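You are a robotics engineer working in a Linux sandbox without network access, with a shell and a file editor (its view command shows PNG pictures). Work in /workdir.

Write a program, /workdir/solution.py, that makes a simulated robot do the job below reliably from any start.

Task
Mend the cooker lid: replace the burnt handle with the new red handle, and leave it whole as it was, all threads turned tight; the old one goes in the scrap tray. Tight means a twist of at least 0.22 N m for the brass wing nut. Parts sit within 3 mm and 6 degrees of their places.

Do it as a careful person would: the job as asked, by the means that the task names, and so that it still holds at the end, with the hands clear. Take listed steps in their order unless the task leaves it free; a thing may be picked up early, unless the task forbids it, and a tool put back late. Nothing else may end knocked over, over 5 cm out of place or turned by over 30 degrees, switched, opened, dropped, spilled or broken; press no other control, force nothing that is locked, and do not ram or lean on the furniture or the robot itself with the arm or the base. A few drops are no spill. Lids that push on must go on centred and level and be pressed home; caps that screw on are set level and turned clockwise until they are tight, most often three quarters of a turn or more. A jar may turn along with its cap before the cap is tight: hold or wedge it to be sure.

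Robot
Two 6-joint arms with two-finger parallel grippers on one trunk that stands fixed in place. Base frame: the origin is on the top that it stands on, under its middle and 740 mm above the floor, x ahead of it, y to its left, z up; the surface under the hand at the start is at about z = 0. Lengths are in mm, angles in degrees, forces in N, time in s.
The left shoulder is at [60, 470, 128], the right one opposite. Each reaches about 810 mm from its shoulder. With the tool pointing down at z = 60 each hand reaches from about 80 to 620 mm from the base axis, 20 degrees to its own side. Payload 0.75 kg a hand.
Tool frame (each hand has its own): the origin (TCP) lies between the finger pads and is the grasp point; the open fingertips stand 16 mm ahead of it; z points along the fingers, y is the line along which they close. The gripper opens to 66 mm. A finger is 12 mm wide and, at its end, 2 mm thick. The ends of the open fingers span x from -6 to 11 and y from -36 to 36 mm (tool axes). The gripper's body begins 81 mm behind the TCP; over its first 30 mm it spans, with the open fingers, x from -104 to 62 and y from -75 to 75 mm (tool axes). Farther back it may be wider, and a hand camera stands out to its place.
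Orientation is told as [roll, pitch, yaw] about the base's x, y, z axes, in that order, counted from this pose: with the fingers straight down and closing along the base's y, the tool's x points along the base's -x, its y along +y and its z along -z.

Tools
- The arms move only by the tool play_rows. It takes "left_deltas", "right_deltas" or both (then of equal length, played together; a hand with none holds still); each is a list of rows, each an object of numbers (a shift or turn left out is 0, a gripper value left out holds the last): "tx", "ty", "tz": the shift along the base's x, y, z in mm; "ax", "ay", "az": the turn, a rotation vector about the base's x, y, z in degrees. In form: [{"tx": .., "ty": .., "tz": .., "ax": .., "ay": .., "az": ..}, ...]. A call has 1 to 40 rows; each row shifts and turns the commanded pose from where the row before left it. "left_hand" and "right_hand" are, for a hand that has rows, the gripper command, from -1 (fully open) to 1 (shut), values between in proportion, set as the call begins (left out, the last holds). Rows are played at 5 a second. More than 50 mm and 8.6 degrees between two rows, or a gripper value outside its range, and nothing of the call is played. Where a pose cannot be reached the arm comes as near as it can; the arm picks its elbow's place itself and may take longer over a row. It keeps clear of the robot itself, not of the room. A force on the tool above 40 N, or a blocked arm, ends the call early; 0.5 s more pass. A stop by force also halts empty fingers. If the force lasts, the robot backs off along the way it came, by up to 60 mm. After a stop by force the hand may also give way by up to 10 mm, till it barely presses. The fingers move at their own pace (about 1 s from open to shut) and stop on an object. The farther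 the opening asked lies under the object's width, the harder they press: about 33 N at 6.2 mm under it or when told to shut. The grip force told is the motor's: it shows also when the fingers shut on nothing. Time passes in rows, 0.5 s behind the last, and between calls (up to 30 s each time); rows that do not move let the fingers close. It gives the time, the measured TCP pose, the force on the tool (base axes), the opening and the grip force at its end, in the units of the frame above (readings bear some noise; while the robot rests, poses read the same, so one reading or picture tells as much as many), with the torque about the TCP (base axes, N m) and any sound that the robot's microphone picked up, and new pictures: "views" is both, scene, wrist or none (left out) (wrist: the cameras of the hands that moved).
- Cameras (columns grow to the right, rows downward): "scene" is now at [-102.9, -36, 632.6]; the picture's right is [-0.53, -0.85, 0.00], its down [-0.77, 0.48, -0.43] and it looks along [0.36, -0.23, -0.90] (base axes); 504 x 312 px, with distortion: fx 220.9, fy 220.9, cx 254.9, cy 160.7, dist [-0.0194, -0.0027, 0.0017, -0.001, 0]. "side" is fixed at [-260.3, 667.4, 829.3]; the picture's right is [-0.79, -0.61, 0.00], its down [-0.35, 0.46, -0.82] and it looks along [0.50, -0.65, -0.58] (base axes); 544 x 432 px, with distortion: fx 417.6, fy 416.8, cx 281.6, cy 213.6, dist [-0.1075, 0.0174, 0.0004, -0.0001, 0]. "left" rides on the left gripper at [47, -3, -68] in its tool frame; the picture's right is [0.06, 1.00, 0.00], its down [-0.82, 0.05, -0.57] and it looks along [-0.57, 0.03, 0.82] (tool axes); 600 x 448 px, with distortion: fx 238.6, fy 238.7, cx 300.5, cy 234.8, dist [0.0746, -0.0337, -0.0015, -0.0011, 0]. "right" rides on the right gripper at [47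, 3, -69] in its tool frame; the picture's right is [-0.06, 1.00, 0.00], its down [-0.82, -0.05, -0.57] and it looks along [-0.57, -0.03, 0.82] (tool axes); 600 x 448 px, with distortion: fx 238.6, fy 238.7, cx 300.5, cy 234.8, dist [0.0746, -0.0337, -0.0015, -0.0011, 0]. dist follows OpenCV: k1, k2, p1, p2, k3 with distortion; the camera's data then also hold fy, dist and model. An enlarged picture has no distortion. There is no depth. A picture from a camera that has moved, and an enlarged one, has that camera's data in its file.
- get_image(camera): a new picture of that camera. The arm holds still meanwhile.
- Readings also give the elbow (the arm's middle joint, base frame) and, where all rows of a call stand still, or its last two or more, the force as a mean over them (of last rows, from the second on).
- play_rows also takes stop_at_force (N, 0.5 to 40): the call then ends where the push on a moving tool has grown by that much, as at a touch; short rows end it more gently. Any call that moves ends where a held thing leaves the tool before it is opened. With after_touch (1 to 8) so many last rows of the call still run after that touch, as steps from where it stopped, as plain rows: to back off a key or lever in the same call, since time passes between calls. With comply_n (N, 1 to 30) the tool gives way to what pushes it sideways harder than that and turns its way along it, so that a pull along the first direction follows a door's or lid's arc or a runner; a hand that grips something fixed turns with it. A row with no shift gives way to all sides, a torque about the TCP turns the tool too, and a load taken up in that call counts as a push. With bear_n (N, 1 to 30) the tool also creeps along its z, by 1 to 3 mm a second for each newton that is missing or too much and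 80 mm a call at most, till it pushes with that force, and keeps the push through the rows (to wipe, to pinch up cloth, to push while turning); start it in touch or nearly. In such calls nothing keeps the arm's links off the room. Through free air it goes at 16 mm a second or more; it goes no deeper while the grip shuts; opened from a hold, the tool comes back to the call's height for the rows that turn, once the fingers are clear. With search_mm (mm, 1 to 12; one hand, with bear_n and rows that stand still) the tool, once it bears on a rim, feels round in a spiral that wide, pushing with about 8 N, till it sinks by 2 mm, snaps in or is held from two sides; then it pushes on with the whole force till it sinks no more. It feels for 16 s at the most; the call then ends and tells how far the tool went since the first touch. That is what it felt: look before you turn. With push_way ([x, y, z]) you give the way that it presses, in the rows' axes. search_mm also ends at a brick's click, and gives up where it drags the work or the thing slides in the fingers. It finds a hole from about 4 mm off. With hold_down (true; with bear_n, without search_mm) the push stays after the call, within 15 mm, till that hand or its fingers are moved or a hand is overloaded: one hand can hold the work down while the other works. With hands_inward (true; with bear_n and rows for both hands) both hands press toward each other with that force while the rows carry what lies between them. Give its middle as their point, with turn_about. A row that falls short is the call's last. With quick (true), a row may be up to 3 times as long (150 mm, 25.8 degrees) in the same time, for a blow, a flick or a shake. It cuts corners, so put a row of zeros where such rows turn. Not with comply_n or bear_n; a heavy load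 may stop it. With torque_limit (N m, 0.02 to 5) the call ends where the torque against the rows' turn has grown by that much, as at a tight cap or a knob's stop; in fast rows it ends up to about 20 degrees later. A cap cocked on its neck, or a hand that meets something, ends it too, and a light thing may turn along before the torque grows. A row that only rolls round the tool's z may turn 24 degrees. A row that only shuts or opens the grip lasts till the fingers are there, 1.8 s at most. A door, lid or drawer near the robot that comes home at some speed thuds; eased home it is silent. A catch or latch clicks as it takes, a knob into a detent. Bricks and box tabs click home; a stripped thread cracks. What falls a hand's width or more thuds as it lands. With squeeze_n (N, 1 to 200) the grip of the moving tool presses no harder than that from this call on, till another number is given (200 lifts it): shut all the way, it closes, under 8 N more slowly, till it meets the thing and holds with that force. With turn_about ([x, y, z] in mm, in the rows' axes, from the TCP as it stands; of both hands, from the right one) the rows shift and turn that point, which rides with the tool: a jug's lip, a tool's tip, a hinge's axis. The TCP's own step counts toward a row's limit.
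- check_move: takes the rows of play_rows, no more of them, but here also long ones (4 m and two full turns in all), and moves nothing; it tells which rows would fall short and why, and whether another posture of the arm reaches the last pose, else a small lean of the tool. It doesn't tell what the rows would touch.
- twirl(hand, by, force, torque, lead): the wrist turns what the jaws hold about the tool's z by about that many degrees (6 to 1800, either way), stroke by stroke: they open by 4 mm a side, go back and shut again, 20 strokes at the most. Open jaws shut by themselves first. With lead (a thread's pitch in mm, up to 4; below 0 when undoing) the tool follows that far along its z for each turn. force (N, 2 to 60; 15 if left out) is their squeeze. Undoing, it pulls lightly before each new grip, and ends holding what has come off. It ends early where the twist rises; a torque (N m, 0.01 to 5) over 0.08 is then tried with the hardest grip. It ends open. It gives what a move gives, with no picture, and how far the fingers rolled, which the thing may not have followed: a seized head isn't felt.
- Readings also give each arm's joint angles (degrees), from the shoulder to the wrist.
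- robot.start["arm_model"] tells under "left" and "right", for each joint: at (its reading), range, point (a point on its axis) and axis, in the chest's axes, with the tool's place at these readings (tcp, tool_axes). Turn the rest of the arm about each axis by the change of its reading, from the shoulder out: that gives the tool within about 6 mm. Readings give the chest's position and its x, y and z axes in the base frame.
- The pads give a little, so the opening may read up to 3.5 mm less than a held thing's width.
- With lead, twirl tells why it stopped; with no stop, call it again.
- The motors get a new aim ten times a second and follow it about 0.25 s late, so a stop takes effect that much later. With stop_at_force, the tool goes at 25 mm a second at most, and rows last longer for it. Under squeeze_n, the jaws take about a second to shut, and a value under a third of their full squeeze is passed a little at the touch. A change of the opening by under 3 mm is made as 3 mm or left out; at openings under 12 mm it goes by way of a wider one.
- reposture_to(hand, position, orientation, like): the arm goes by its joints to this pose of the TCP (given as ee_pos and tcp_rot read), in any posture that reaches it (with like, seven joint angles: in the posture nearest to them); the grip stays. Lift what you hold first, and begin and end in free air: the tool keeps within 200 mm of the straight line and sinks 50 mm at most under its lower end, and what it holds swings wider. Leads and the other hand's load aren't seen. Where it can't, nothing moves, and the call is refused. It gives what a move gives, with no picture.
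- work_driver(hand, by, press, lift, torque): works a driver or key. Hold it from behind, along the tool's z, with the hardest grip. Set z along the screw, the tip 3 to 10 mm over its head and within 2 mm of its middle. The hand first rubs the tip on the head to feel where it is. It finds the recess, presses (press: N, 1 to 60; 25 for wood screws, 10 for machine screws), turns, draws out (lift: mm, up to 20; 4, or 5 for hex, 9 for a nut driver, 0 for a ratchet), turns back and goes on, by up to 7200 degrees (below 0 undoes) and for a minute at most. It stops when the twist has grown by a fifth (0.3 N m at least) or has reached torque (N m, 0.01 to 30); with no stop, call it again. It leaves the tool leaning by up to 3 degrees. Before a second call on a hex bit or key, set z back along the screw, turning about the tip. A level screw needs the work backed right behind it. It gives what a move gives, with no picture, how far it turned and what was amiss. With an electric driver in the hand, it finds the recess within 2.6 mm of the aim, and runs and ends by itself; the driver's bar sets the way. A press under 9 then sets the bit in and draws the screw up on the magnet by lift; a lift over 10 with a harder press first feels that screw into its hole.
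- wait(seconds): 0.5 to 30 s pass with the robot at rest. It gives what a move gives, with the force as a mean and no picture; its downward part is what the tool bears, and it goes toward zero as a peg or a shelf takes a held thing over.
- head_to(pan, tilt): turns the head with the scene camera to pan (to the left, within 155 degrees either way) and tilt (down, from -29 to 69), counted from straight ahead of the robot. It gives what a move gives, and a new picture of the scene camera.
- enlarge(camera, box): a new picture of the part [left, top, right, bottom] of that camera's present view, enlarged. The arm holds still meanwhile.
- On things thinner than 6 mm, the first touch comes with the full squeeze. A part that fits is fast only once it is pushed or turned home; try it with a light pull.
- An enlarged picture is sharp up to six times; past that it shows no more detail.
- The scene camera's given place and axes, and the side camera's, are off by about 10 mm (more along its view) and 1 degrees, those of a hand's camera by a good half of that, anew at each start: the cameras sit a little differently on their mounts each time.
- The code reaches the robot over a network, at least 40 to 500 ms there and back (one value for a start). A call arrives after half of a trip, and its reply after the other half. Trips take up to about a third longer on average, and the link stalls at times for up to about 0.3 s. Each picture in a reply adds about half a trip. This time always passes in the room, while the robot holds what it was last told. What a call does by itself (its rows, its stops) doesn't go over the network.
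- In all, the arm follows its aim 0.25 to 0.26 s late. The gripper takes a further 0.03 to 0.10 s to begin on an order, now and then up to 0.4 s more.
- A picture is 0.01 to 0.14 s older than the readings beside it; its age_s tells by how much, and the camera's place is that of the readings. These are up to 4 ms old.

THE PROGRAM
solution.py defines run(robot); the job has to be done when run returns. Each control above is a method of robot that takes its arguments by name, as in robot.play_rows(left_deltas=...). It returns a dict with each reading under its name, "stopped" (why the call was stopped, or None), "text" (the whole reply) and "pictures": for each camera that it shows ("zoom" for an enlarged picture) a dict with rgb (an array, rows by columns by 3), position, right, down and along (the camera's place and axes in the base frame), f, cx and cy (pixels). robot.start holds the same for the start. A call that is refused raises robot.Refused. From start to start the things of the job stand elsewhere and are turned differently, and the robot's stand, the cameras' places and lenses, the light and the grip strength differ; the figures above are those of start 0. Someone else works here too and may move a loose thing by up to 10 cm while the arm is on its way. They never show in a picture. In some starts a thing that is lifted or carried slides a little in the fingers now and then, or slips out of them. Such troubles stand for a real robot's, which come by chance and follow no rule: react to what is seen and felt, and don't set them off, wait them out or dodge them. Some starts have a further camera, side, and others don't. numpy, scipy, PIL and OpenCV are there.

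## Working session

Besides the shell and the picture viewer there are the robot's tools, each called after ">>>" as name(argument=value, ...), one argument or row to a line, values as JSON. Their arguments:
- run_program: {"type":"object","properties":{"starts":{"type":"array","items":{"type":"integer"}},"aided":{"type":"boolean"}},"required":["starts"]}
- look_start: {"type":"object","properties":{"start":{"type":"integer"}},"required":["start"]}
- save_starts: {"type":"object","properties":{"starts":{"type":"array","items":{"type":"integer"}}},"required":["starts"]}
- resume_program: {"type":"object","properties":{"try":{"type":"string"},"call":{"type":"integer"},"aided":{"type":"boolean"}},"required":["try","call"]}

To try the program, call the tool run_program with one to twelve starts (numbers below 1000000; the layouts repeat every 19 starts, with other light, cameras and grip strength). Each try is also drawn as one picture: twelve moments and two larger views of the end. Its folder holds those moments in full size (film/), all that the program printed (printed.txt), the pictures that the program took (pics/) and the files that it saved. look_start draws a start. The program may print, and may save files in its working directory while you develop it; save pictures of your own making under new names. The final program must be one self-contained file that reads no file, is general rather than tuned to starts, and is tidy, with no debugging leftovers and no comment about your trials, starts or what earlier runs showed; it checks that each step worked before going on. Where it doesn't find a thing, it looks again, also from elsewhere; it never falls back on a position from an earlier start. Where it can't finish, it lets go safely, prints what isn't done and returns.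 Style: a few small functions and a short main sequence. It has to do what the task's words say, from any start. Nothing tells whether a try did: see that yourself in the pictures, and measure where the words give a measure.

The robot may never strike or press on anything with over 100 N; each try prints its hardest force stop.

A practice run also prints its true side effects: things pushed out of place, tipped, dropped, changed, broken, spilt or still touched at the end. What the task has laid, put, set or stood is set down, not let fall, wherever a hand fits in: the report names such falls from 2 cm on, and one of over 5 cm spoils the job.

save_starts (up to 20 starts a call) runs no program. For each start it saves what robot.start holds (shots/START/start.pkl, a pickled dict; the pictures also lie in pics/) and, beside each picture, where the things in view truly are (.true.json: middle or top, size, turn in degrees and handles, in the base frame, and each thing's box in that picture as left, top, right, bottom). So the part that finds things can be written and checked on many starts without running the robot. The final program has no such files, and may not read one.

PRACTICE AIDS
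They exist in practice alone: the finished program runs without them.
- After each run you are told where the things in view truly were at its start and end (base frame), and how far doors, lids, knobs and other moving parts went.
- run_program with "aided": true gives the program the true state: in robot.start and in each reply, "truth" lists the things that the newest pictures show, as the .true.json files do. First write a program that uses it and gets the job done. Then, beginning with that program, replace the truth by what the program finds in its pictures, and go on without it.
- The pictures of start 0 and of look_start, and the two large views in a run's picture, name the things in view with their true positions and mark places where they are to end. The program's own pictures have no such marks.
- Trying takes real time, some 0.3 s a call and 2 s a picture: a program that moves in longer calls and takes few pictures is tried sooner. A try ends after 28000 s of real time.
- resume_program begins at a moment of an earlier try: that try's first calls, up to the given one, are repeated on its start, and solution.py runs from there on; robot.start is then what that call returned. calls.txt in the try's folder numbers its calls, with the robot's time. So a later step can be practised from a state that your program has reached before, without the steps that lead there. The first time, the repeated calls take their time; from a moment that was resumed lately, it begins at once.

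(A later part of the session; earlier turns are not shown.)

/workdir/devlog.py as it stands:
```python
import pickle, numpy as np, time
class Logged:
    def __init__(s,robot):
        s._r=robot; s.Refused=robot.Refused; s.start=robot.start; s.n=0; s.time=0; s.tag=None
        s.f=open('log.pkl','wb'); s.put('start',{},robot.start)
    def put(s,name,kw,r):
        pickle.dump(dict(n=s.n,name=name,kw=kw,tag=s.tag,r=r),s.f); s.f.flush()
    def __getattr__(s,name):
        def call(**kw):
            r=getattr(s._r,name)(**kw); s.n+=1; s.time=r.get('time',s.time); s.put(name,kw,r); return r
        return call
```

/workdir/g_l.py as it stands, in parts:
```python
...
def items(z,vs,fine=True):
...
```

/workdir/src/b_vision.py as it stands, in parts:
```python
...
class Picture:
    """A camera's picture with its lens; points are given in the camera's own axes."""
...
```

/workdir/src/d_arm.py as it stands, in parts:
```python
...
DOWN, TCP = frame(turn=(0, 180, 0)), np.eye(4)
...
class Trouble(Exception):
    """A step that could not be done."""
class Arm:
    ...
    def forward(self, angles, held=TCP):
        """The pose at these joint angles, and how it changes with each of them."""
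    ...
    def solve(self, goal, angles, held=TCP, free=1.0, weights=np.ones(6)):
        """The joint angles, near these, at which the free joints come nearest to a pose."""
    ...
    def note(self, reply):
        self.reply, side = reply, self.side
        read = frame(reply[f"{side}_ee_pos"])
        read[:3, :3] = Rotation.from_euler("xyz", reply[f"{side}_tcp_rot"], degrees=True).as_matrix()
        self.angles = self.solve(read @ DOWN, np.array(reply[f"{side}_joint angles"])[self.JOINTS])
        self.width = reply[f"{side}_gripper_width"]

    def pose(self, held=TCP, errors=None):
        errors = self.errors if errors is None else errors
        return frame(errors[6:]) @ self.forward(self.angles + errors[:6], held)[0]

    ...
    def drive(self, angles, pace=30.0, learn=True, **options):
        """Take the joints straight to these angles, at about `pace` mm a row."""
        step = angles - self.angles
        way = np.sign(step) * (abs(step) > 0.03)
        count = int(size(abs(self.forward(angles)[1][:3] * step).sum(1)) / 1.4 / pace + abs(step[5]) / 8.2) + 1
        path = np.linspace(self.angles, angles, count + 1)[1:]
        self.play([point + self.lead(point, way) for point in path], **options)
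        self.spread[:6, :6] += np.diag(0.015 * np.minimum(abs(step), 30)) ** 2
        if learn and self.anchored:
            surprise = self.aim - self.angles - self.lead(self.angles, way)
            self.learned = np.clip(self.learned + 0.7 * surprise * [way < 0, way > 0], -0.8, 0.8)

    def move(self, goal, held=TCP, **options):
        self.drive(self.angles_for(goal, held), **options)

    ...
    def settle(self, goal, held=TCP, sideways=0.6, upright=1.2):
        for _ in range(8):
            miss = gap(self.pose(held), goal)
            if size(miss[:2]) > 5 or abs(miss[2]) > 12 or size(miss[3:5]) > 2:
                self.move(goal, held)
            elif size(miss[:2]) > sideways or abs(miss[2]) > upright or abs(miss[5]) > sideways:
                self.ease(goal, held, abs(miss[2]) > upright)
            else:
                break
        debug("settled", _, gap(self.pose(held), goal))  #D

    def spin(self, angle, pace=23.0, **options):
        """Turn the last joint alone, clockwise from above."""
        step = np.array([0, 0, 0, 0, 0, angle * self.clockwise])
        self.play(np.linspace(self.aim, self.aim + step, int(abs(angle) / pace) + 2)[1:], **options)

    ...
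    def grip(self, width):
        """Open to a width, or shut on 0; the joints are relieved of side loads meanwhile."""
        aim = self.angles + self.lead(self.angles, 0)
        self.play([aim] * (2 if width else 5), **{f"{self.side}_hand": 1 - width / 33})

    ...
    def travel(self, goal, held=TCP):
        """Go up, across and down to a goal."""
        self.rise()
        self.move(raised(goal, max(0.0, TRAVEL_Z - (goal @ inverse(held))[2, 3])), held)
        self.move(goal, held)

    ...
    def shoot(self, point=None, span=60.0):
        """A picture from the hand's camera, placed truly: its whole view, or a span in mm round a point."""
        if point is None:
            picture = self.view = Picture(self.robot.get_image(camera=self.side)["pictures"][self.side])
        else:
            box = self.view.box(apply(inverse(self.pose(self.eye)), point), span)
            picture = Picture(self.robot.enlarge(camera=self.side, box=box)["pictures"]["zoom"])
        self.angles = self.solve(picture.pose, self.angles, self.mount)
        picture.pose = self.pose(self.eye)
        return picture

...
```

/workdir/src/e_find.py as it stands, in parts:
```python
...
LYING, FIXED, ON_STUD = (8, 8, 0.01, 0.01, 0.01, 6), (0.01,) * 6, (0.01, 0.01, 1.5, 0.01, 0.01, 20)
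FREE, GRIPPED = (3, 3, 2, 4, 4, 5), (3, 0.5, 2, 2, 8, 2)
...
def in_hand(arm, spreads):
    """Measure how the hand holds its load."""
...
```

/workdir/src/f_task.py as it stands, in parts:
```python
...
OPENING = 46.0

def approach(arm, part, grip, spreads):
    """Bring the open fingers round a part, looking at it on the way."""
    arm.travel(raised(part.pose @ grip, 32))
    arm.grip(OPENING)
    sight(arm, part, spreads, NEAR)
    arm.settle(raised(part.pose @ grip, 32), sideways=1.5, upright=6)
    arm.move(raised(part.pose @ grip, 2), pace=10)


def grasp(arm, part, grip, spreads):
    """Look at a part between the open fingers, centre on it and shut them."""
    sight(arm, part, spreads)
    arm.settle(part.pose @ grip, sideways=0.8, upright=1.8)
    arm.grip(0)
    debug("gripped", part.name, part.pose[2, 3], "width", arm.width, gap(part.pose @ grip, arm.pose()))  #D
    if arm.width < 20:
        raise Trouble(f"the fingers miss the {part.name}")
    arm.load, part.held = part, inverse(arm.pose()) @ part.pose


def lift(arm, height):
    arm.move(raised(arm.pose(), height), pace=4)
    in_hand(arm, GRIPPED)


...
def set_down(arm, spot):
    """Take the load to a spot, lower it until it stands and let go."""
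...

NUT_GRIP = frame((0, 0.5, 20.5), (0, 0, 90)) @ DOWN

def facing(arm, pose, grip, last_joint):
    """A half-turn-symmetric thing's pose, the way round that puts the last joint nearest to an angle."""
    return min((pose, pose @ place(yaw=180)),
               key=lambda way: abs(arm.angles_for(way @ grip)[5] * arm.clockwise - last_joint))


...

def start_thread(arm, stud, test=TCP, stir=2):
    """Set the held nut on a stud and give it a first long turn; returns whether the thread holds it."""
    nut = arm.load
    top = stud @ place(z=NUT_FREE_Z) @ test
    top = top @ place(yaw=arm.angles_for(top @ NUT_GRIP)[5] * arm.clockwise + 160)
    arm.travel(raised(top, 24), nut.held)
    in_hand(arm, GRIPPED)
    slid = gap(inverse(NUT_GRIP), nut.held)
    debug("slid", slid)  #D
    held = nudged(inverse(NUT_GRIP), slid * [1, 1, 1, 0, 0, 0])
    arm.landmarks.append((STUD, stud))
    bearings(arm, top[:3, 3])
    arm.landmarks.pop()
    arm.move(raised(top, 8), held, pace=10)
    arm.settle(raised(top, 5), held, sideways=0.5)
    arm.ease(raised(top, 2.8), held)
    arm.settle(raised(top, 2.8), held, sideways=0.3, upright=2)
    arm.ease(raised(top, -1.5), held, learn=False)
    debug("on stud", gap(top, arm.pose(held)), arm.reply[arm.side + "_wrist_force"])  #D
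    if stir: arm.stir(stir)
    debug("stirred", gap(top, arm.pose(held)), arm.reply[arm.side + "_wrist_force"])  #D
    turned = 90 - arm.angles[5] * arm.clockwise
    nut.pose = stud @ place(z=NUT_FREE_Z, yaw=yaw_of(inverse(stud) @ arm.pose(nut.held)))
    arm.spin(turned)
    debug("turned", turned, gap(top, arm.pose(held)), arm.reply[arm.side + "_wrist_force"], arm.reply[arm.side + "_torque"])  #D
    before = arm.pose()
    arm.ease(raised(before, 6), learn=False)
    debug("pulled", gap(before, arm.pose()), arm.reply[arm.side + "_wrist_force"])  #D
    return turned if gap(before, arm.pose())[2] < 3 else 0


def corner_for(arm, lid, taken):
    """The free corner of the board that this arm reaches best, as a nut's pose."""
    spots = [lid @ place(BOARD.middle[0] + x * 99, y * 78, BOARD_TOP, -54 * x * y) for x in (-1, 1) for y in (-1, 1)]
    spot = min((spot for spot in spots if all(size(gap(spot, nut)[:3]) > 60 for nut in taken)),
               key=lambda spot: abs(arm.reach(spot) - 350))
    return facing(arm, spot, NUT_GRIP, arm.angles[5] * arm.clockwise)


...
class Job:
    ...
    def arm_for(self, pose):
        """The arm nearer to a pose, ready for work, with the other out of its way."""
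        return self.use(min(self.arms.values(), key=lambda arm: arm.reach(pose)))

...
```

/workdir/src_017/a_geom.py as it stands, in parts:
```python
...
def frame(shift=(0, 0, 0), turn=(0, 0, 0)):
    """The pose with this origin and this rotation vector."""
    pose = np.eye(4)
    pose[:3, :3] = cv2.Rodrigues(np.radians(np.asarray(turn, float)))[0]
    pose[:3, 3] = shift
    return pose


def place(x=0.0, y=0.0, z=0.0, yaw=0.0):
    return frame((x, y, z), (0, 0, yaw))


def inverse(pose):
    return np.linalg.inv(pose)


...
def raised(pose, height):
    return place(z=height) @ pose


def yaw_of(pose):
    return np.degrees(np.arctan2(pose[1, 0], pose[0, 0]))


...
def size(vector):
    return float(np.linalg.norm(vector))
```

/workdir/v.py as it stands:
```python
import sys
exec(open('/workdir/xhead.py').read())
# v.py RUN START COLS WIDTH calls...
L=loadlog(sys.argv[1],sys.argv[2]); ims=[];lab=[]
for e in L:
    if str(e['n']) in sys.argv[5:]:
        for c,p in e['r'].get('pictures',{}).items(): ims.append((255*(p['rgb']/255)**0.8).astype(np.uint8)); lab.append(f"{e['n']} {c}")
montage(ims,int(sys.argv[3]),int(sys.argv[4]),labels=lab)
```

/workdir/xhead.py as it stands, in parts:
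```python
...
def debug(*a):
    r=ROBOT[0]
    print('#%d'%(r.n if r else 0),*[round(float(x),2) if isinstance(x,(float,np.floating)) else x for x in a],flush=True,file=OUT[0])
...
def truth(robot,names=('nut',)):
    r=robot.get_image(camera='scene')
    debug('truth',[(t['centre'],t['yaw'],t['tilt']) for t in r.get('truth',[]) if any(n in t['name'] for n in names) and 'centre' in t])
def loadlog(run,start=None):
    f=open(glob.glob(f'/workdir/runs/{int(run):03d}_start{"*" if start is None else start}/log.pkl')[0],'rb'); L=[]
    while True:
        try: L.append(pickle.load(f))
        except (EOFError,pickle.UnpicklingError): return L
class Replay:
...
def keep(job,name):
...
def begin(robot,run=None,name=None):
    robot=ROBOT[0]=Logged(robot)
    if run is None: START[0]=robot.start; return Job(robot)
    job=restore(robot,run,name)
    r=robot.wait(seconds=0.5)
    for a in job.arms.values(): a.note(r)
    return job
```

```bash
cd /workdir; cat > t8.py <<'E'
exec(open('/workdir/xhead.py').read())
def check(run,st,start=None,every=1,n=14):
    L=loadlog(run,st); r=Replay(L); r.start=start or L[0]['r']; job=Job(r); out=[]
    for a,b in zip(L,L[1:]):
        for side,arm in job.arms.items():
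            if 'left_ee_pos' in a['r'] and b['kw'].get('camera')==side:
                arm.note(a['r']); p=Picture(list(b['r']['pictures'].values())[0])
                now=inverse(arm.forward(arm.angles)[0])@p.pose
                out.append((b['n'],side,b['name'],gap(arm.mount,now),gap(TCP,arm.mount)[:3]))
    for o in out[::max(1,len(out)//n)]: print(*o)
check(18,17); print(); check(18,0,n=6)
E
python3 t8.py
```

```text
14 left enlarge [-0.16 -0.05  0.08  0.01 -0.02 -0.03] [ 45.98  -1.76 -68.61]
24 left get_image [ 2.23 -2.06 -0.26  0.02 -0.16  0.  ] [ 45.98  -1.76 -68.61]
44 left get_image [ 2.35 -1.7  -0.28  0.03 -0.2   0.13] [ 45.98  -1.76 -68.61]
67 left get_image [ 2.51 -1.04  0.03  0.04 -0.15  0.27] [ 45.98  -1.76 -68.61]
91 left get_image [ 2.61 -1.25  0.01  0.06 -0.2   0.1 ] [ 45.98  -1.76 -68.61]
124 left get_image [ 3.03 -1.43 -0.25  0.05 -0.16  0.13] [ 45.98  -1.76 -68.61]
148 left get_image [ 1.2   0.34  0.63  0.08 -0.15 -0.07] [ 45.98  -1.76 -68.61]
167 left get_image [ 2.11 -2.21  0.07 -0.01 -0.19 -0.06] [ 45.98  -1.76 -68.61]
193 left get_image [ 2.25 -1.24 -0.38 -0.17 -0.17  0.15] [ 45.98  -1.76 -68.61]
222 left get_image [ 2.43 -1.35 -0.14 -0.02 -0.15  0.14] [ 45.98  -1.76 -68.61]
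250 left get_image [ 2.34 -1.53 -0.31  0.06 -0.1   0.11] [ 45.98  -1.76 -68.61]
273 left get_image [ 2.36 -1.43 -0.39  0.07 -0.2   0.08] [ 45.98  -1.76 -68.61]
292 left get_image [-0.45 -1.64  0.04 -0.07 -0.04 -0.05] [ 45.98  -1.76 -68.61]
306 right get_image [ 1.81  0.7  -0.69 -0.16  0.07 -0.13] [ 47.37   2.5  -66.61]
320 right get_image [ 0.27  0.78 -0.14 -0.04 -0.02 -0.04] [ 47.37   2.5  -66.61]
336 right get_image [ 0.1   0.65 -0.36  0.01 -0.06  0.02] [ 47.37   2.5  -66.61]
350 right get_image [-0.98  0.61 -0.12  0.03 -0.14 -0.03] [ 47.37   2.5  -66.61]

14 right enlarge [-0.09 -0.15  0.1   0.01 -0.05 -0.01] [ 47.35   2.56 -67.66]
51 right get_image [-0.17  0.05  0.21  0.06 -0.    0.07] [ 47.35   2.56 -67.66]
111 right get_image [-0.4  -0.01  0.06  0.05  0.02  0.3 ] [ 47.35   2.56 -67.66]
158 right get_image [ 0.25 -0.17  0.58  0.05 -0.05 -0.03] [ 47.35   2.56 -67.66]
216 right get_image [-0.45  0.12  0.08  0.07 -0.01  0.07] [ 47.35   2.56 -67.66]
273 right get_image [-0.13  0.84  0.48  0.05 -0.14 -0.01] [ 47.35   2.56 -67.66]
321 right get_image [-0.02  0.75  0.19 -0.   -0.07 -0.03] [ 47.35   2.56 -67.66]
```

```bash
cd /workdir; cat > t8.py <<'E'
exec(open('/workdir/xhead.py').read())
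def pairs(run,st):
    L=loadlog(run,st); r=Replay(L); job=Job(r); out={'left':[],'right':[]}
    for a,b,c in zip(L,L[1:],L[2:]):
        for side,arm in job.arms.items():
            if 'left_ee_pos' in a['r'] and b['kw'].get('camera')==side:
                arm.note(a['r']); p=Picture(list(b['r']['pictures'].values())[0])
                out[side].append((b['n'],arm.forward(arm.angles)[0],p.pose,arm.angles.copy(),np.array(a['r'][side+'_joint angles'])[arm.JOINTS],a['name'],a['r'][side+'_gripper_width']))
    return job,out
for st in (17,0,7,16):
  job,out=pairs(18,st)
  for side,o in out.items():
    if len(o)<6: continue
    A=np.vstack([np.c_[T[:3,:3],np.eye(3)] for _,T,*_ in o]); y=np.concatenate([P[:3,3]-T[:3,3] for _,T,P,*_ in o])
    x=np.linalg.lstsq(A,y,rcond=1e-3)[0]; res=(y-A@x).reshape(-1,3)
    print(st,side,len(o),x,res.std(0))
    # model from joint readings
    arm=job.arms[side]
    d=np.array([gap(arm.mount,inverse(arm.forward(q)[0])@P) for _,T,P,_,q,*_ in o]); print('   from joints',d.mean(0),d.std(0))
    d=np.array([gap(arm.mount,inverse(T)@P) for _,T,P,_,q,*_ in o]); print('   from tcp   ',d.mean(0),d.std(0))
    if st==17 and side=='left':
        for n,T,P,q,qr,name,w in o[:12]: print(n,name,w,q.round(),(P@inverse(arm.mount))[:3,3]-T[:3,3],q-qr)
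E
python3 t8.py
```

```text
17 left 37 [ 47.    -2.84 -66.05   1.07   1.05   2.69] [0.18 0.18 0.31]
   from joints [ 1.89 -1.21 -0.27  0.01 -0.15  0.11] [0.92 0.66 0.36 0.05 0.06 0.12]
   from tcp    [ 1.92 -1.33 -0.14  0.02 -0.15  0.09] [0.97 0.7  0.31 0.05 0.07 0.12]
14 wait 24.0 [-12. -21. 112.  -0.  90. -12.] [ 0.18 -0.05 -0.07] [-0.01 -0.02 -0.07  0.06  0.06 -0.05]
17 wait 66.0 [-12. -21. 111.  -0.  90. -12.] [ 0.16 -0.   -0.02] [-0.    0.   -0.05 -0.04  0.09 -0.04]
20 play_rows 66.0 [56. 15. 73.  0. 91. -0.] [-0.71  1.39  0.27] [ 0.01 -0.05 -0.02 -0.   -0.08 -0.03]
24 play_rows 46.1 [  62.   34.   61.   -1.   86. -116.] [1.98 2.13 0.42] [ 0.01 -0.07  0.01  0.07  0.01  0.02]
28 play_rows 46.1 [  62.   34.   65.   -0.   80. -116.] [1.55 2.36 0.13] [-0.06  0.06 -0.18  0.04  0.18 -0.04]
36 play_rows 46.6 [ 62.  35.  66.   0.  79. -91.] [1.4  2.64 0.33] [ 0.03  0.05 -0.14 -0.04 -0.   -0.04]
44 play_rows 46.2 [ 62.  34.  67.   1.  78. -91.] [1.01 2.62 0.38] [-0.04  0.07 -0.06  0.08  0.01 -0.01]
50 play_rows 46.6 [ 62.  33.  68.   1.  77. -91.] [1.2  2.4  0.14] [ 0.02 -0.02 -0.01 -0.02  0.04 -0.04]
58 play_rows 46.2 [ 62.  34.  67.  -0.  79. -90.] [1.25 2.94 0.48] [ 0.05  0.1  -0.16 -0.05  0.07 -0.07]
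67 play_rows 46.2 [ 62.  34.  67.  -0.  79. -90.] [1.47 2.22 0.08] [ 0.02 -0.04  0.05 -0.05 -0.01  0.03]
75 play_rows 46.2 [ 62.  34.  67.  -0.  79. -90.] [1.27 2.46 0.17] [-0.05 -0.04 -0.    0.05 -0.05 -0.05]
83 play_rows 46.2 [ 63.  33.  67.  -1.  79. -90.] [1.36 2.48 0.48] [ 0.   -0.02  0.08 -0.05 -0.06  0.06]
17 right 14 [ 47.18   2.87 -69.08  -0.4   -0.43  -2.11] [0.1  0.2  0.28]
   from joints [ 0.07  0.56 -0.65 -0.01 -0.05 -0.02] [0.73 0.42 0.39 0.06 0.08 0.05]
   from tcp    [ 0.15  0.49 -0.43 -0.01 -0.06 -0.02] [0.67 0.35 0.24 0.06 0.06 0.04]
0 right 43 [ 47.05   2.95 -67.19  -0.31  -0.39   0.28] [0.2  0.17 0.25]
   from joints [-0.16  0.11  0.19  0.01 -0.02  0.05] [0.32 0.33 0.35 0.06 0.05 0.11]
   from tcp    [-0.18  0.12  0.18  0.01 -0.02  0.04] [0.31 0.36 0.25 0.04 0.04 0.11]
7 left 37 [ 47.16  -2.66 -70.19  -0.98   0.61  -1.42] [0.26 0.31 0.27]
   from joints [-1.43 -1.22 -0.05 -0.03 -0.09  0.16] [0.64 0.92 0.4  0.08 0.05 0.15]
   from tcp    [-1.34 -1.17 -0.12 -0.02 -0.09  0.14] [0.56 0.84 0.28 0.07 0.05 0.14]
7 right 9 [ 47.21   2.8  -68.29   0.34  -0.14  -0.84] [0.35 0.12 0.42]
   from joints [ 0.67 -0.11 -0.06 -0.04 -0.04  0.06] [0.61 0.45 0.35 0.05 0.06 0.07]
   from tcp    [ 0.71 -0.05 -0.15 -0.05 -0.08  0.03] [0.44 0.29 0.41 0.05 0.04 0.04]
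16 left 20 [ 47.18  -2.85 -70.22  -1.2    0.33  -1.61] [0.18 0.18 0.29]
   from joints [-1.74 -1.33  0.08 -0.09  0.01  0.14] [0.97 0.53 0.33 0.07 0.06 0.09]
   from tcp    [-1.47 -1.32  0.13 -0.1   0.02  0.12] [0.94 0.54 0.3  0.05 0.06 0.09]
16 right 26 [ 50.24   3.03 -65.2    0.59  -0.21  -1.48] [0.2  0.17 0.26]
   from joints [ 0.31  0.12 -0.01 -0.04  0.   -0.01] [0.54 0.35 0.35 0.05 0.05 0.1 ]
   from tcp    [ 0.37  0.19  0.12 -0.04  0.01  0.01] [0.56 0.41 0.26 0.04 0.05 0.1 ]
```

```bash
cd /workdir; python3 - <<'E'
p='src/d_arm.py'; s=open(p).read()
s=s.replace('''        if point is None:
            picture = self.view =''','''        if point is None:
            self.note(self.robot.wait(seconds=0.5))
            picture = self.view =''')
s=s.replace('''        self.angles = self.solve(picture.pose, self.angles, self.mount)
''','')
open(p,'w').write(s)
E
cat > solution.py <<'E'
exec(open('/workdir/xhead.py').read())
def run(robot):
    job=begin(robot,'019_start17','H'); robot=job.robot
    for a in job.arms.values(): a.learned*=0
    nut=job.nuts[0]; stud=job.lid.pose
    arm=job.arm_for(stud); corner=place(*nut.pose[:2,3],BOARD_TOP,yaw_of(nut.pose))
    def pick():
        nut.pose=facing(arm,place(*nut.pose[:2,3],BOARD_TOP,yaw_of(nut.pose)),NUT_GRIP,0)
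        approach(arm,nut,NUT_GRIP,LYING); grasp(arm,nut,NUT_GRIP,LYING); lift(arm,20)
    pick()
    for test,stir in [(TCP,0),(TCP,0),(place(0.7,0),0),(place(0,0.7),0),(place(-1.2,0),0),(place(0,-1.2),0),(frame(turn=(4,0,0)),0),(frame(turn=(0,7,0)),0),(place(1.7,0),0),(place(0,1.7),0),(frame(turn=(10,0,0)),0)]:
        debug('=== test',gap(TCP,test),stir)
        t=start_thread(arm,stud,test,stir); debug('RESULT',t,[l for l in arm.reply['text'].split('\n') if 'sound' in l or 'heard' in l]); truth(robot)
        if t:
            arm.grip(0); arm.spin(-255)
        lift(arm,20)
        slid=gap(inverse(NUT_GRIP),nut.held)
        if size(slid[3:5])>4 or size(slid[:2])>3:
            debug('regrip',slid); set_down(arm,facing(arm,corner,NUT_GRIP,0)); pick()
    print(arm.reply['text'])
E
```

```text
(no output)
```

>>> resume_program(
  try="019_start17",
  call=390,
  aided=true,
)

```text
start 17: the program crashed; ended at 846 s after 109 calls; force stops 0; side effects: pc nut0 is still touched; picture: runs/023_start17/film.png
truly, at the start (base frame, mm): red handle middle [229.0, -234.0, 8.0], turned 54.0 degrees; brass wing nut middle [300.0, 75.0, 76.0], turned -90.0 degrees; brass wing nut middle [300.0, 15.0, 76.0], turned -90.0 degrees; burnt handle middle [300.0, -2.0, 58.0], turned -90.0 degrees; scrap top [449.0, -236.0, 4.0], turned -103.0 degrees; scrap tray middle [449.0, -236.0, 15.0], turned -103.0 degrees; leaflet middle [556.0, 139.0, 133.0], turned -94.0 degrees
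truly, at the end (base frame, mm): red handle middle [300.0, -1.0, 58.0], turned -90.0 degrees; brass wing nut middle [298.0, 74.0, 114.0], turned 120.0 degrees; brass wing nut middle [221.0, 220.0, 24.0], turned 36.0 degrees; burnt handle middle [450.0, -236.0, 12.0], turned -103.0 degrees; scrap top [449.0, -236.0, 4.0], turned -103.0 degrees; leaflet middle [556.0, 139.0, 133.0], turned -94.0 degrees; scrap tray middle [449.0, -236.0, 15.0], turned -103.0 degrees
Traceback (most recent call last):
  File "solution.py", line 16, in run
    lift(arm,20)
    ~~~~^^^^^^^^
  File "/workdir/src/f_task.py", line 28, in lift
    in_hand(arm, GRIPPED)
    ~~~~~~~^^^^^^^^^^^^^^
  File "/workdir/src/e_find.py", line 142, in in_hand
    raise Trouble(f"the {part.name} is not in the hand as it should be")
<run_path>.Trouble: the wing nut is not in the hand as it should be
```

```bash
cd /workdir; grep -vE "settled|sight|stirred|in hand" runs/023_start17/dbg.txt | cut -c1-130 | sed 's/, \[0, 0\]//g; s/, (\[221.*//'
```

```text
#407 gripped wing nut 14.1 width 34.5 [ 0.2  -0.28  0.04 -0.3  -0.06 -0.11]
#411 === test [0. 0. 0. 0. 0. 0.] 0
#417 slid [-0.62 -1.5   1.46  6.63  0.66 -0.02]
#420 bearings: hand moved [ 0.51  0.31  1.14 -0.07 -0.28 -0.01] [[41, 45], [18, 18], [14, 14], [40, 44]]
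#433 on stud [ 0.39 -0.06  1.    0.3   0.43  0.01] [-2.6, 6.1, 6.3]
#434 turned 250.02 [ -0.43   0.38   0.32   0.43   0.35 110.31] [-2.2, 4.0, 4.2] [-0.02, -0.06, 0.02]
#435 pulled [ 0.5   0.2   6.9  -0.74 -0.33 -0.3 ] [2.1, -4.5, 0.1]
#435 RESULT 0 []
#436 truth [([301.0, 75.0, 91.0], 120.0, 5)
#440 regrip [-0.37 -1.32  0.86  5.72  1.77 -0.44]
#448 bearings: hand moved [-0.86 -0.11 -0.52  0.05  0.12 -0.04] [[26, 49], [6, 6], [14, 14], [3, 14]]
#454 set down wing nut [381.49 204.62  13.69] 144.3 0.63
#469 gripped wing nut 14.1 width 34.5 [-0.58 -1.47  0.04 -0.45 -0.22  0.15]
#473 === test [0. 0. 0. 0. 0. 0.] 0
#479 slid [-0.21 -1.92  1.88  7.91  0.4  -0.49]
#482 bearings: hand moved [ 1.   -0.15  1.63 -0.1  -0.35  0.05] [[39, 44], [11, 11], [14, 14], [35, 38]]
#492 on stud [ 1.07 -1.48  1.86  0.13 -0.01 -0.  ] [-0.4, 1.7, 8.1]
#493 turned 250.22 [ -3.25   1.11  -3.8    1.13  -0.24 110.1 ] [0.2, -1.1, 0.4] [0.11, 0.06, -0.01]
#494 pulled [ 0.6  -0.69  6.4  -0.86 -0.52 -0.1 ] [2.7, -3.7, 0.3]
#494 RESULT 0 []
#495 truth [([297.0, 77.0, 93.0], 120.0, 29)
```

```bash
cd /workdir; for s in 0 7 16 17; do echo == $s; grep "in hand wing" runs/018_start$s/dbg.txt | cut -c1-120; done; echo; grep -E "in hand|settled" runs/023_start17/dbg.txt | cut -c1-130; python3 v.py 23 17 3 420 411 417 420 473 479 499
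```

```text
== 0
#137 in hand wing nut 34.5 [ 0.24  0.07  0.25 -0.11 -1.58 -0.43] [[72, 75], [59, 75]]
#142 in hand wing nut 34.5 [-0.41  0.01  0.48 -0.1   0.78  0.19] [[74, 75], [64, 75]]
#269 in hand wing nut 34.5 [-0.55  0.13  0.74 -0.72  0.95 -0.31] [[72, 75], [64, 75]]
#274 in hand wing nut 34.5 [ 0.18  0.06 -0.25  0.28 -0.23  0.2 ] [[74, 75], [67, 75]]
== 7
#147 in hand wing nut 34.4 [ 1.8   1.49 -0.41 -1.08  1.15 -0.07] [[76, 76], [68, 76]]
#152 in hand wing nut 34.4 [ 0.16 -0.09 -0.22 -0.06 -0.17 -0.07] [[75, 76], [66, 76]]
#289 in hand wing nut 34.4 [ 1.32  1.49 -0.41 -1.05  1.87 -0.15] [[76, 78], [65, 78]]
#294 in hand wing nut 34.4 [-0.27  0.18  0.53  0.17  0.28  0.16] [[76, 76], [71, 76]]
== 16
#118 in hand wing nut 34.5 [-0.84 -0.04  0.99 -0.04  0.94 -0.07] [[65, 70], [61, 70]]
#123 in hand wing nut 34.5 [-0.   -0.04 -0.02 -0.01  0.05 -0.11] [[74, 74], [65, 74]]
#273 in hand wing nut 34.5 [ 1.68  1.13  0.18 -0.75 -0.5   0.18] [[72, 77], [65, 77]]
#278 in hand wing nut 34.5 [-0.22  0.12  0.38  0.44  0.42  0.22] [[78, 79], [67, 79]]
== 17
#144 in hand wing nut 34.3 [-3.01  0.88  0.46 -1.15  1.14 -0.02] [[65, 75], [65, 75]]
#149 in hand wing nut 34.3 [ 0.07  0.05 -0.08  0.01 -0.29  0.04] [[75, 76], [69, 76]]
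#282 in hand wing nut 34.3 [-2.87  1.26  0.59 -0.63  1.68 -1.01] [[66, 76], [63, 76]]
#287 in hand wing nut 34.3 [-0.1   0.17  0.21  0.4   0.16  0.55] [[72, 75], [66, 75]]

#400 settled 1 [ 0.44 -0.98 -1.28  0.08 -0.77  0.18]
#406 settled 2 [-0.4   0.28  0.06  0.22  0.11  0.11]
#411 in hand wing nut 34.3 [-0.91  1.07  1.7   5.46  0.12 -0.33] [[70, 73], [66, 73]]
#417 in hand wing nut 34.3 [-0.06  0.16 -0.12  0.95  0.3   0.42] [[67, 74], [66, 74]]
#427 settled 6 [ 0.28  0.07  0.01 -0.01 -0.37 -0.01]
#432 settled 4 [-0.   -0.   -0.19 -0.2  -0.41 -0.01]
#440 in hand wing nut 34.3 [-0.18 -0.17 -0.61 -0.91  1.13 -0.35] [[72, 74], [65, 74]]
#446 in hand wing nut 34.3 [-0.07  0.04  0.15  0.11  0.1  -0.01] [[73, 74], [62, 74]]
#450 settled 1 [-0.33 -0.17 -0.28  0.12 -0.51  0.35]
#462 settled 0 [-1.14  0.1   0.22  0.43 -0.03 -0.  ]
#468 settled 2 [-0.22  0.27  0.26  0.28  0.33 -0.15]
#473 in hand wing nut 34.5 [-1.94  0.53  1.19  0.33 -0.11  0.08] [[75, 75], [72, 75]]
#479 in hand wing nut 34.3 [ 0.05  0.89  0.84  7.14  0.29 -0.73] [[66, 72], [58, 72]]
#486 settled 3 [-0.07 -0.28  1.14 -0.28 -0.22 -0.1 ]
#491 settled 4 [ 0.   -0.23 -1.46 -0.4  -0.15  0.01]
#499 in hand wing nut 30.4 [-1.59 -0.31  0.36  1.18 -3.18  0.36] [[18, 54], [8, 54]]
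```

View /workdir/pics/m.png

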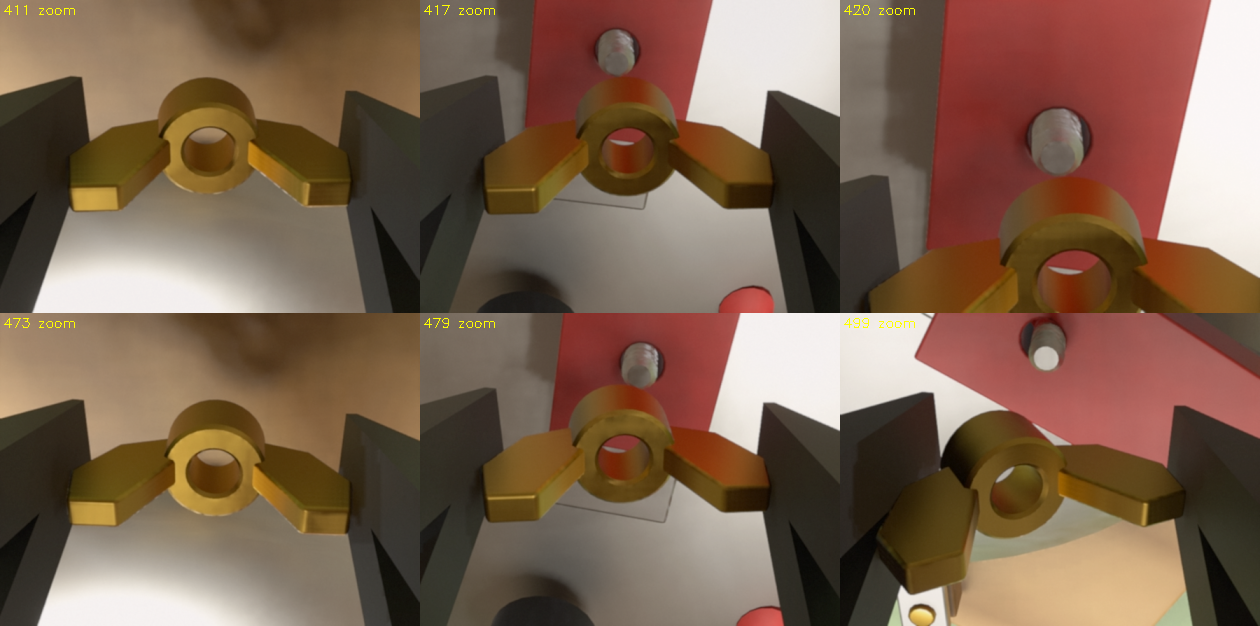

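```bash
cd /workdir; python3 - <<'E'
p='src/f_task.py'; s=open(p).read()
s=s.replace("NUT_GRIP = frame((0, 0.5, 20.5), (0, 0, 90)) @ DOWN","NUT_GRIP, HUB_GRIP = place(0, 0.5, 20.5, 90) @ DOWN, place(0.8, 0, 17.3) @ DOWN\nBY_HUB = (1.5, 0.3, 1.5, 1, 4, 4)")
s=s.replace("if arm.width < 20:","if arm.width < 8:")
s=s.replace('''def lift(arm, height):
    arm.move(raised(arm.pose(), height), pace=4)
    in_hand(arm, GRIPPED)''','''def lift(arm, height, spreads=GRIPPED):
    arm.move(raised(arm.pose(), height), pace=4)
    in_hand(arm, spreads)''')
s=s.replace('''def grasp(arm, part, grip, spreads):''','''def grasp(arm, part, grip, spreads, upright=1.8):''').replace("sideways=0.8, upright=1.8)","sideways=0.8, upright=upright)")
a=s.index('def start_thread('); b=s.index('def corner_for(')
t=s[a:b].replace('NUT_GRIP','HUB_GRIP').replace('GRIPPED','BY_HUB').replace('turned = 90 -','turned = 160 -').replace("raised(top, 24), nut.held","raised(top, 24) @ place(0, 5), nut.held")
s=s[:a]+t+s[b:]
open(p,'w').write(s)
p='src/e_find.py'; s=open(p).read()
s=s.replace("arm.width < 20","arm.width < 8")
open(p,'w').write(s)
E
cat > solution.py <<'E'
exec(open('/workdir/xhead.py').read())
def run(robot):
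    job=begin(robot,'019_start17','H'); robot=job.robot
    for a in job.arms.values(): a.learned*=0
    nut=job.nuts[0]; stud=job.lid.pose
    arm=job.arm_for(stud); corner=place(*nut.pose[:2,3],BOARD_TOP,yaw_of(nut.pose))
    def pick():
        nut.pose=facing(arm,place(*nut.pose[:2,3],BOARD_TOP,yaw_of(nut.pose)),HUB_GRIP,0)
        approach(arm,nut,HUB_GRIP,LYING); grasp(arm,nut,HUB_GRIP,LYING,0.6); lift(arm,20,BY_HUB)
    pick()
    for test,stir in [(TCP,0),(TCP,0),(place(0.7,0),0),(place(0,0.7),0),(place(-1.2,0),0),(place(0,-1.2),0),(place(1.7,0),2),(place(0,1.7),2),(frame(turn=(4,0,0)),0),(frame(turn=(0,7,0)),0)]:
        debug('=== test',gap(TCP,test),stir)
        t=start_thread(arm,stud,test,stir); debug('RESULT',t,[l for l in arm.reply['text'].split('\n') if 'sound' in l or 'heard' in l]); truth(robot)
        if t:
            arm.grip(0); arm.spin(-330)
        lift(arm,20,BY_HUB)
        slid=gap(inverse(HUB_GRIP),nut.held)
        if size(slid[3:5])>4 or size(slid[:2])>3:
            debug('regrip',slid); set_down(arm,facing(arm,corner,HUB_GRIP,0)); pick()
    print(arm.reply['text'])
E
```

```text
(no output)
```

>>> resume_program(
  try="019_start17",
  call=390,
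  aided=true,
)

```text
start 17: the program crashed; ended at 725 s after 23 calls; force stops 0; side effects: none; picture: runs/024_start17/film.png
truly, at the start (base frame, mm): red handle middle [229.0, -234.0, 8.0], turned 54.0 degrees; brass wing nut middle [300.0, 75.0, 76.0], turned -90.0 degrees; brass wing nut middle [300.0, 15.0, 76.0], turned -90.0 degrees; burnt handle middle [300.0, -2.0, 58.0], turned -90.0 degrees; scrap top [449.0, -236.0, 4.0], turned -103.0 degrees; scrap tray middle [449.0, -236.0, 15.0], turned -103.0 degrees; leaflet middle [556.0, 139.0, 133.0], turned -94.0 degrees
truly, at the end (base frame, mm): red handle middle [300.0, -1.0, 58.0], turned -90.0 degrees; brass wing nut middle [377.0, 217.0, 24.0], turned 145.0 degrees; brass wing nut middle [221.0, 220.0, 24.0], turned 36.0 degrees; burnt handle middle [450.0, -236.0, 12.0], turned -103.0 degrees; scrap top [449.0, -236.0, 4.0], turned -103.0 degrees; leaflet middle [556.0, 139.0, 133.0], turned -94.0 degrees; scrap tray middle [449.0, -236.0, 15.0], turned -103.0 degrees
Traceback (most recent call last):
  File "solution.py", line 10, in run
    pick()
    ~~~~^^
  File "solution.py", line 9, in pick
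    approach(arm,nut,HUB_GRIP,LYING); grasp(arm,nut,HUB_GRIP,LYING,0.6); lift(arm,20,BY_HUB)
                                      ~~~~~^^^^^^^^^^^^^^^^^^^^^^^^^^^^
  File "/workdir/src/f_task.py", line 22, in grasp
    raise Trouble(f"the fingers miss the {part.name}")
<run_path>.Trouble: the fingers miss the wing nut
```

```bash
cd /workdir; grep -vE "settled|sight|stirred" runs/024_start17/dbg.txt | cut -c1-130 | sed 's/, \[0, 0\]//g; s/, (\[221.*//' | head -60
```

```text
#413 gripped wing nut 14.1 width 0.0 [-0.19 -0.43 28.03 -0.9  -1.15 -1.34]
```

```bash
cd /workdir; cut -c1-170 runs/024_start17/dbg.txt; python3 - <<'E'
exec(open('/workdir/xhead.py').read())
for e in loadlog(24,17)[3:]:
    r=e['r']; rows=e['kw'].get('left_deltas',[])
    if 'time' in r and 'left_ee_pos' in r: print(e['n'],e['name'],len(rows),np.sum([[w['tx'],w['ty'],w['tz']] for w in rows],0) if rows else '',r['left_ee_pos'],r['left_wrist_force'],r['stopped'])
E
python3 v.py 24 17 2 500 401 402 403 404 405
```

```text
#399 sight wing nut hand moved [ 0.03 -1.01  1.03] thing [-0.96 -0.93  0.   -0.   -0.    0.26] [[121, 160], [22, 22], [0, 0], [0, 0], [6, 6], [0, 0], [0, 0]]
#400 settled 1 [ 0.27 -0.55 -1.4  -0.34 -0.52  0.02]
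#404 sight wing nut hand moved [ 0.44 -0.26 -0.37] thing [ 0.37  0.09  0.   -0.    0.   -0.09] [[123, 158], [21, 21], [0, 0], [0, 0], [0, 0], [0, 0], [0, 0]]
#412 settled 7 [  0.61  -0.11 -12.97   0.49   0.57   0.43]
#413 gripped wing nut 14.1 width 0.0 [-0.19 -0.43 28.03 -0.9  -1.15 -1.34]
393 reposture_to 0  [299.6, 520.5, 226.6] [0.2, -0.1, 0.2] None
394 play_rows 17 [  82.15 -307.78  -88.31] [378.5, 217.8, 136.5] [-3.2, 1.7, -1.2] None
395 play_rows 3 [ -3.1    1.22 -76.87] [380.5, 214.5, 64.7] [1.9, -0.3, 2.3] None
396 play_rows 2 [ 3.84 -1.23 10.22] [380.8, 215.3, 64.1] [-0.7, -0.1, -1.1] None
397 wait 0  [381.0, 215.2, 64.3] [0.1, 0.8, -1.1] None
400 play_rows 1 [-3.86  2.47 -0.6 ] [377.6, 216.7, 64.6] [0.8, -0.8, 0.0] None
401 play_rows 4 [ -1.93   0.02 -41.01] [377.2, 216.6, 44.2] [-8.3, 7.7, 27.5] None
402 wait 0  [377.1, 216.6, 44.2] [-6.6, 7.0, 26.5] None
405 play_rows 1 [ 0.15  3.12 -9.35] [377.2, 216.7, 44.0] [-12.2, 9.0, 36.6] None
406 play_rows 1 [-1.78 -1.52 -0.48] [377.2, 216.7, 44.3] [-0.1, 0.2, 2.3] None
407 play_rows 1 [-0.34  0.39 -0.34] [377.2, 216.7, 44.3] [2.6, -0.9, 4.8] None
408 play_rows 1 [ 4.05 -3.17  3.52] [378.3, 214.9, 45.6] [-2.3, 1.9, -0.2] None
409 play_rows 1 [-2.71  5.04 -3.6 ] [379.0, 215.1, 45.7] [2.1, -1.7, 0.9] None
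410 play_rows 1 [-0.21  0.52 -0.32] [377.4, 216.6, 44.4] [1.5, -0.9, 0.6] None
411 play_rows 1 [-0.56 -0.7   0.  ] [377.2, 216.7, 44.2] [1.6, -0.2, 2.8] None
412 play_rows 1 [ 4.33 -3.4   3.76] [377.2, 216.5, 44.5] [-2.0, 2.9, -0.3] None
413 play_rows 5 [-0.57 -0.   23.46] [377.6, 216.0, 59.6] [0.3, 0.1, -2.3] None
```

View /workdir/pics/m.png

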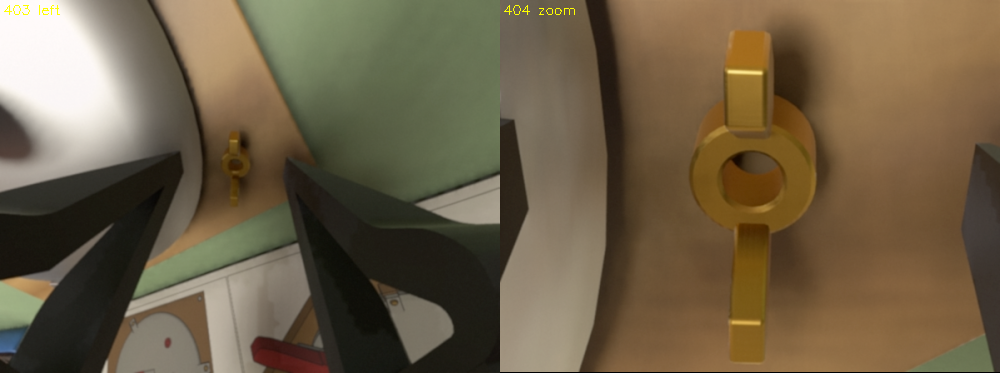

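```bash
cd /workdir; python3 - <<'E'
p='src/f_task.py'; s=open(p).read()
s=s.replace("x * 99, y * 78, BOARD_TOP, -54 * x * y","x * 115, y * 78, BOARD_TOP, -56 * x * y")
s=s.replace("def approach(arm, part, grip, spreads):","def approach(arm, part, grip, spreads, opening=OPENING):").replace('''    arm.travel(raised(part.pose @ grip, 32))
    arm.grip(OPENING)''','''    arm.travel(raised(part.pose @ grip, 32))
    arm.grip(opening)''')
s=s.replace('''    arm.grip(OPENING)
    arm.load = None
''','''    arm.grip(arm.width + 12)
    arm.load = None
''')
open(p,'w').write(s)
p='src/d_arm.py'; s=open(p).read()
s=s.replace('''        self.width = reply[f"{side}_gripper_width"]''','''        self.width, self.push = reply[f"{side}_gripper_width"], reply[f"{side}_wrist_force"][2]''')
s=s.replace("if learn and self.anchored:","if learn and self.anchored and abs(self.push) < 4.5:")
s=s.replace('''            miss = gap(self.pose(held), goal)
            if size''','''            miss = gap(self.pose(held), goal)
            if self.push > 12:
                raise Trouble(f"something is in the way of the {self.side} hand")
            if size''')
open(p,'w').write(s)
p='solution.py'; s=open(p).read()
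s=s.replace("approach(arm,nut,HUB_GRIP,LYING)","approach(arm,nut,HUB_GRIP,LYING,25)")
s=s.replace("    pick()\n    for","""    nut.pose=facing(arm,corner,NUT_GRIP,0); approach(arm,nut,NUT_GRIP,LYING); grasp(arm,nut,NUT_GRIP,LYING); lift(arm,20)
    corner=corner_for(arm,job.lid.pose,[job.nuts[60].pose]); set_down(arm,corner); keep(job,'H')
    pick()
    for""")
open(p,'w').write(s)
E
```

```text
(no output)
```

>>> resume_program(
  try="019_start17",
  call=390,
  aided=true,
)

```text
start 17: the program crashed; ended at 818 s after 86 calls; force stops 0; side effects: pc nut0 is still touched; picture: runs/025_start17/film.png
truly, at the start (base frame, mm): red handle middle [229.0, -234.0, 8.0], turned 54.0 degrees; brass wing nut middle [300.0, 75.0, 76.0], turned -90.0 degrees; brass wing nut middle [300.0, 15.0, 76.0], turned -90.0 degrees; burnt handle middle [300.0, -2.0, 58.0], turned -90.0 degrees; scrap top [449.0, -236.0, 4.0], turned -103.0 degrees; scrap tray middle [449.0, -236.0, 15.0], turned -103.0 degrees; leaflet middle [556.0, 139.0, 133.0], turned -94.0 degrees
truly, at the end (base frame, mm): red handle middle [300.0, -1.0, 58.0], turned -90.0 degrees; brass wing nut middle [301.0, 72.0, 105.0], turned -94.0 degrees; brass wing nut middle [221.0, 220.0, 24.0], turned 36.0 degrees; burnt handle middle [450.0, -236.0, 12.0], turned -103.0 degrees; scrap top [449.0, -236.0, 4.0], turned -103.0 degrees; leaflet middle [556.0, 139.0, 133.0], turned -94.0 degrees; scrap tray middle [449.0, -236.0, 15.0], turned -103.0 degrees
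Traceback (most recent call last):
  File "solution.py", line 18, in run
    lift(arm,20,BY_HUB)
    ~~~~^^^^^^^^^^^^^^^
  File "/workdir/src/f_task.py", line 28, in lift
    in_hand(arm, spreads)
    ~~~~~~~^^^^^^^^^^^^^^
  File "/workdir/src/e_find.py", line 142, in in_hand
    raise Trouble(f"the {part.name} is not in the hand as it should be")
<run_path>.Trouble: the wing nut is not in the hand as it should be
```

```bash
cd /workdir; grep -vE "settled|sight|stirred" runs/025_start17/dbg.txt | cut -c1-130 | sed 's/, \[0, 0\]//g; s/, (\[221.*//' | head -70
```

```text
#405 gripped wing nut 14.1 width 34.5 [-0.5   0.22  0.79 -0.05  0.16 -0.15]
#409 in hand wing nut 34.5 [-0.56 -0.43  1.18  0.46 -0.06  0.25] [[73, 74], [64, 74]]
#415 in hand wing nut 34.3 [-0.19 -0.86  0.37 -5.5   0.84  0.22] [[68, 70], [65, 70]]
#417 bearings: hand moved [ 0.31  0.42 -0.11  0.02  0.02  0.02] [[16, 43], [13, 14], [14, 14], [4, 14]]
#423 set down wing nut [382.46 222.22  13.39] 147.27 0.12
#424 KEPT H call 424 t 739.4
#439 gripped wing nut 14.1 width 12.8 [ 0.74 -0.91  1.78 -0.2  -0.43  0.22]
#443 in hand wing nut 12.8 [ 0.26 -0.35  0.51  0.18  0.23  0.03] [[52, 58], [42, 58]]
#443 === test [0. 0. 0. 0. 0. 0.] 0
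#449 in hand wing nut 12.8 [ 0.33 -0.2  -0.85 -0.17  0.7   5.76] [[51, 52], [42, 52]]
#449 slid [2.17 0.05 1.38 0.04 1.41 6.01]
#452 bearings: hand moved [ 0.76 -1.71  1.14 -0.31 -0.37  0.28] [[33, 37], [14, 14], [24, 24]]
#465 on stud [-0.25  0.59  0.67  1.42  0.54 -0.01] [-3.6, 6.4, 8.0]
#467 turned 319.59 [-0.16  0.12 -0.64  1.79  0.38 41.07] [-3.3, 5.0, 12.0] [0.14, 0.11, 0.09]
#468 pulled [-0.1   0.    0.1  -0.06 -0.08 -0.2 ] [2.9, -4.3, -12.3]
#468 RESULT 319.59 []
#469 truth [([300.0, 75.0, 81.0], -62.0, 0)
#476 in hand wing nut 12.1 [ 0.47  0.03 -0.58  0.6   2.04 14.52] [[34, 62], [22, 62]]
```

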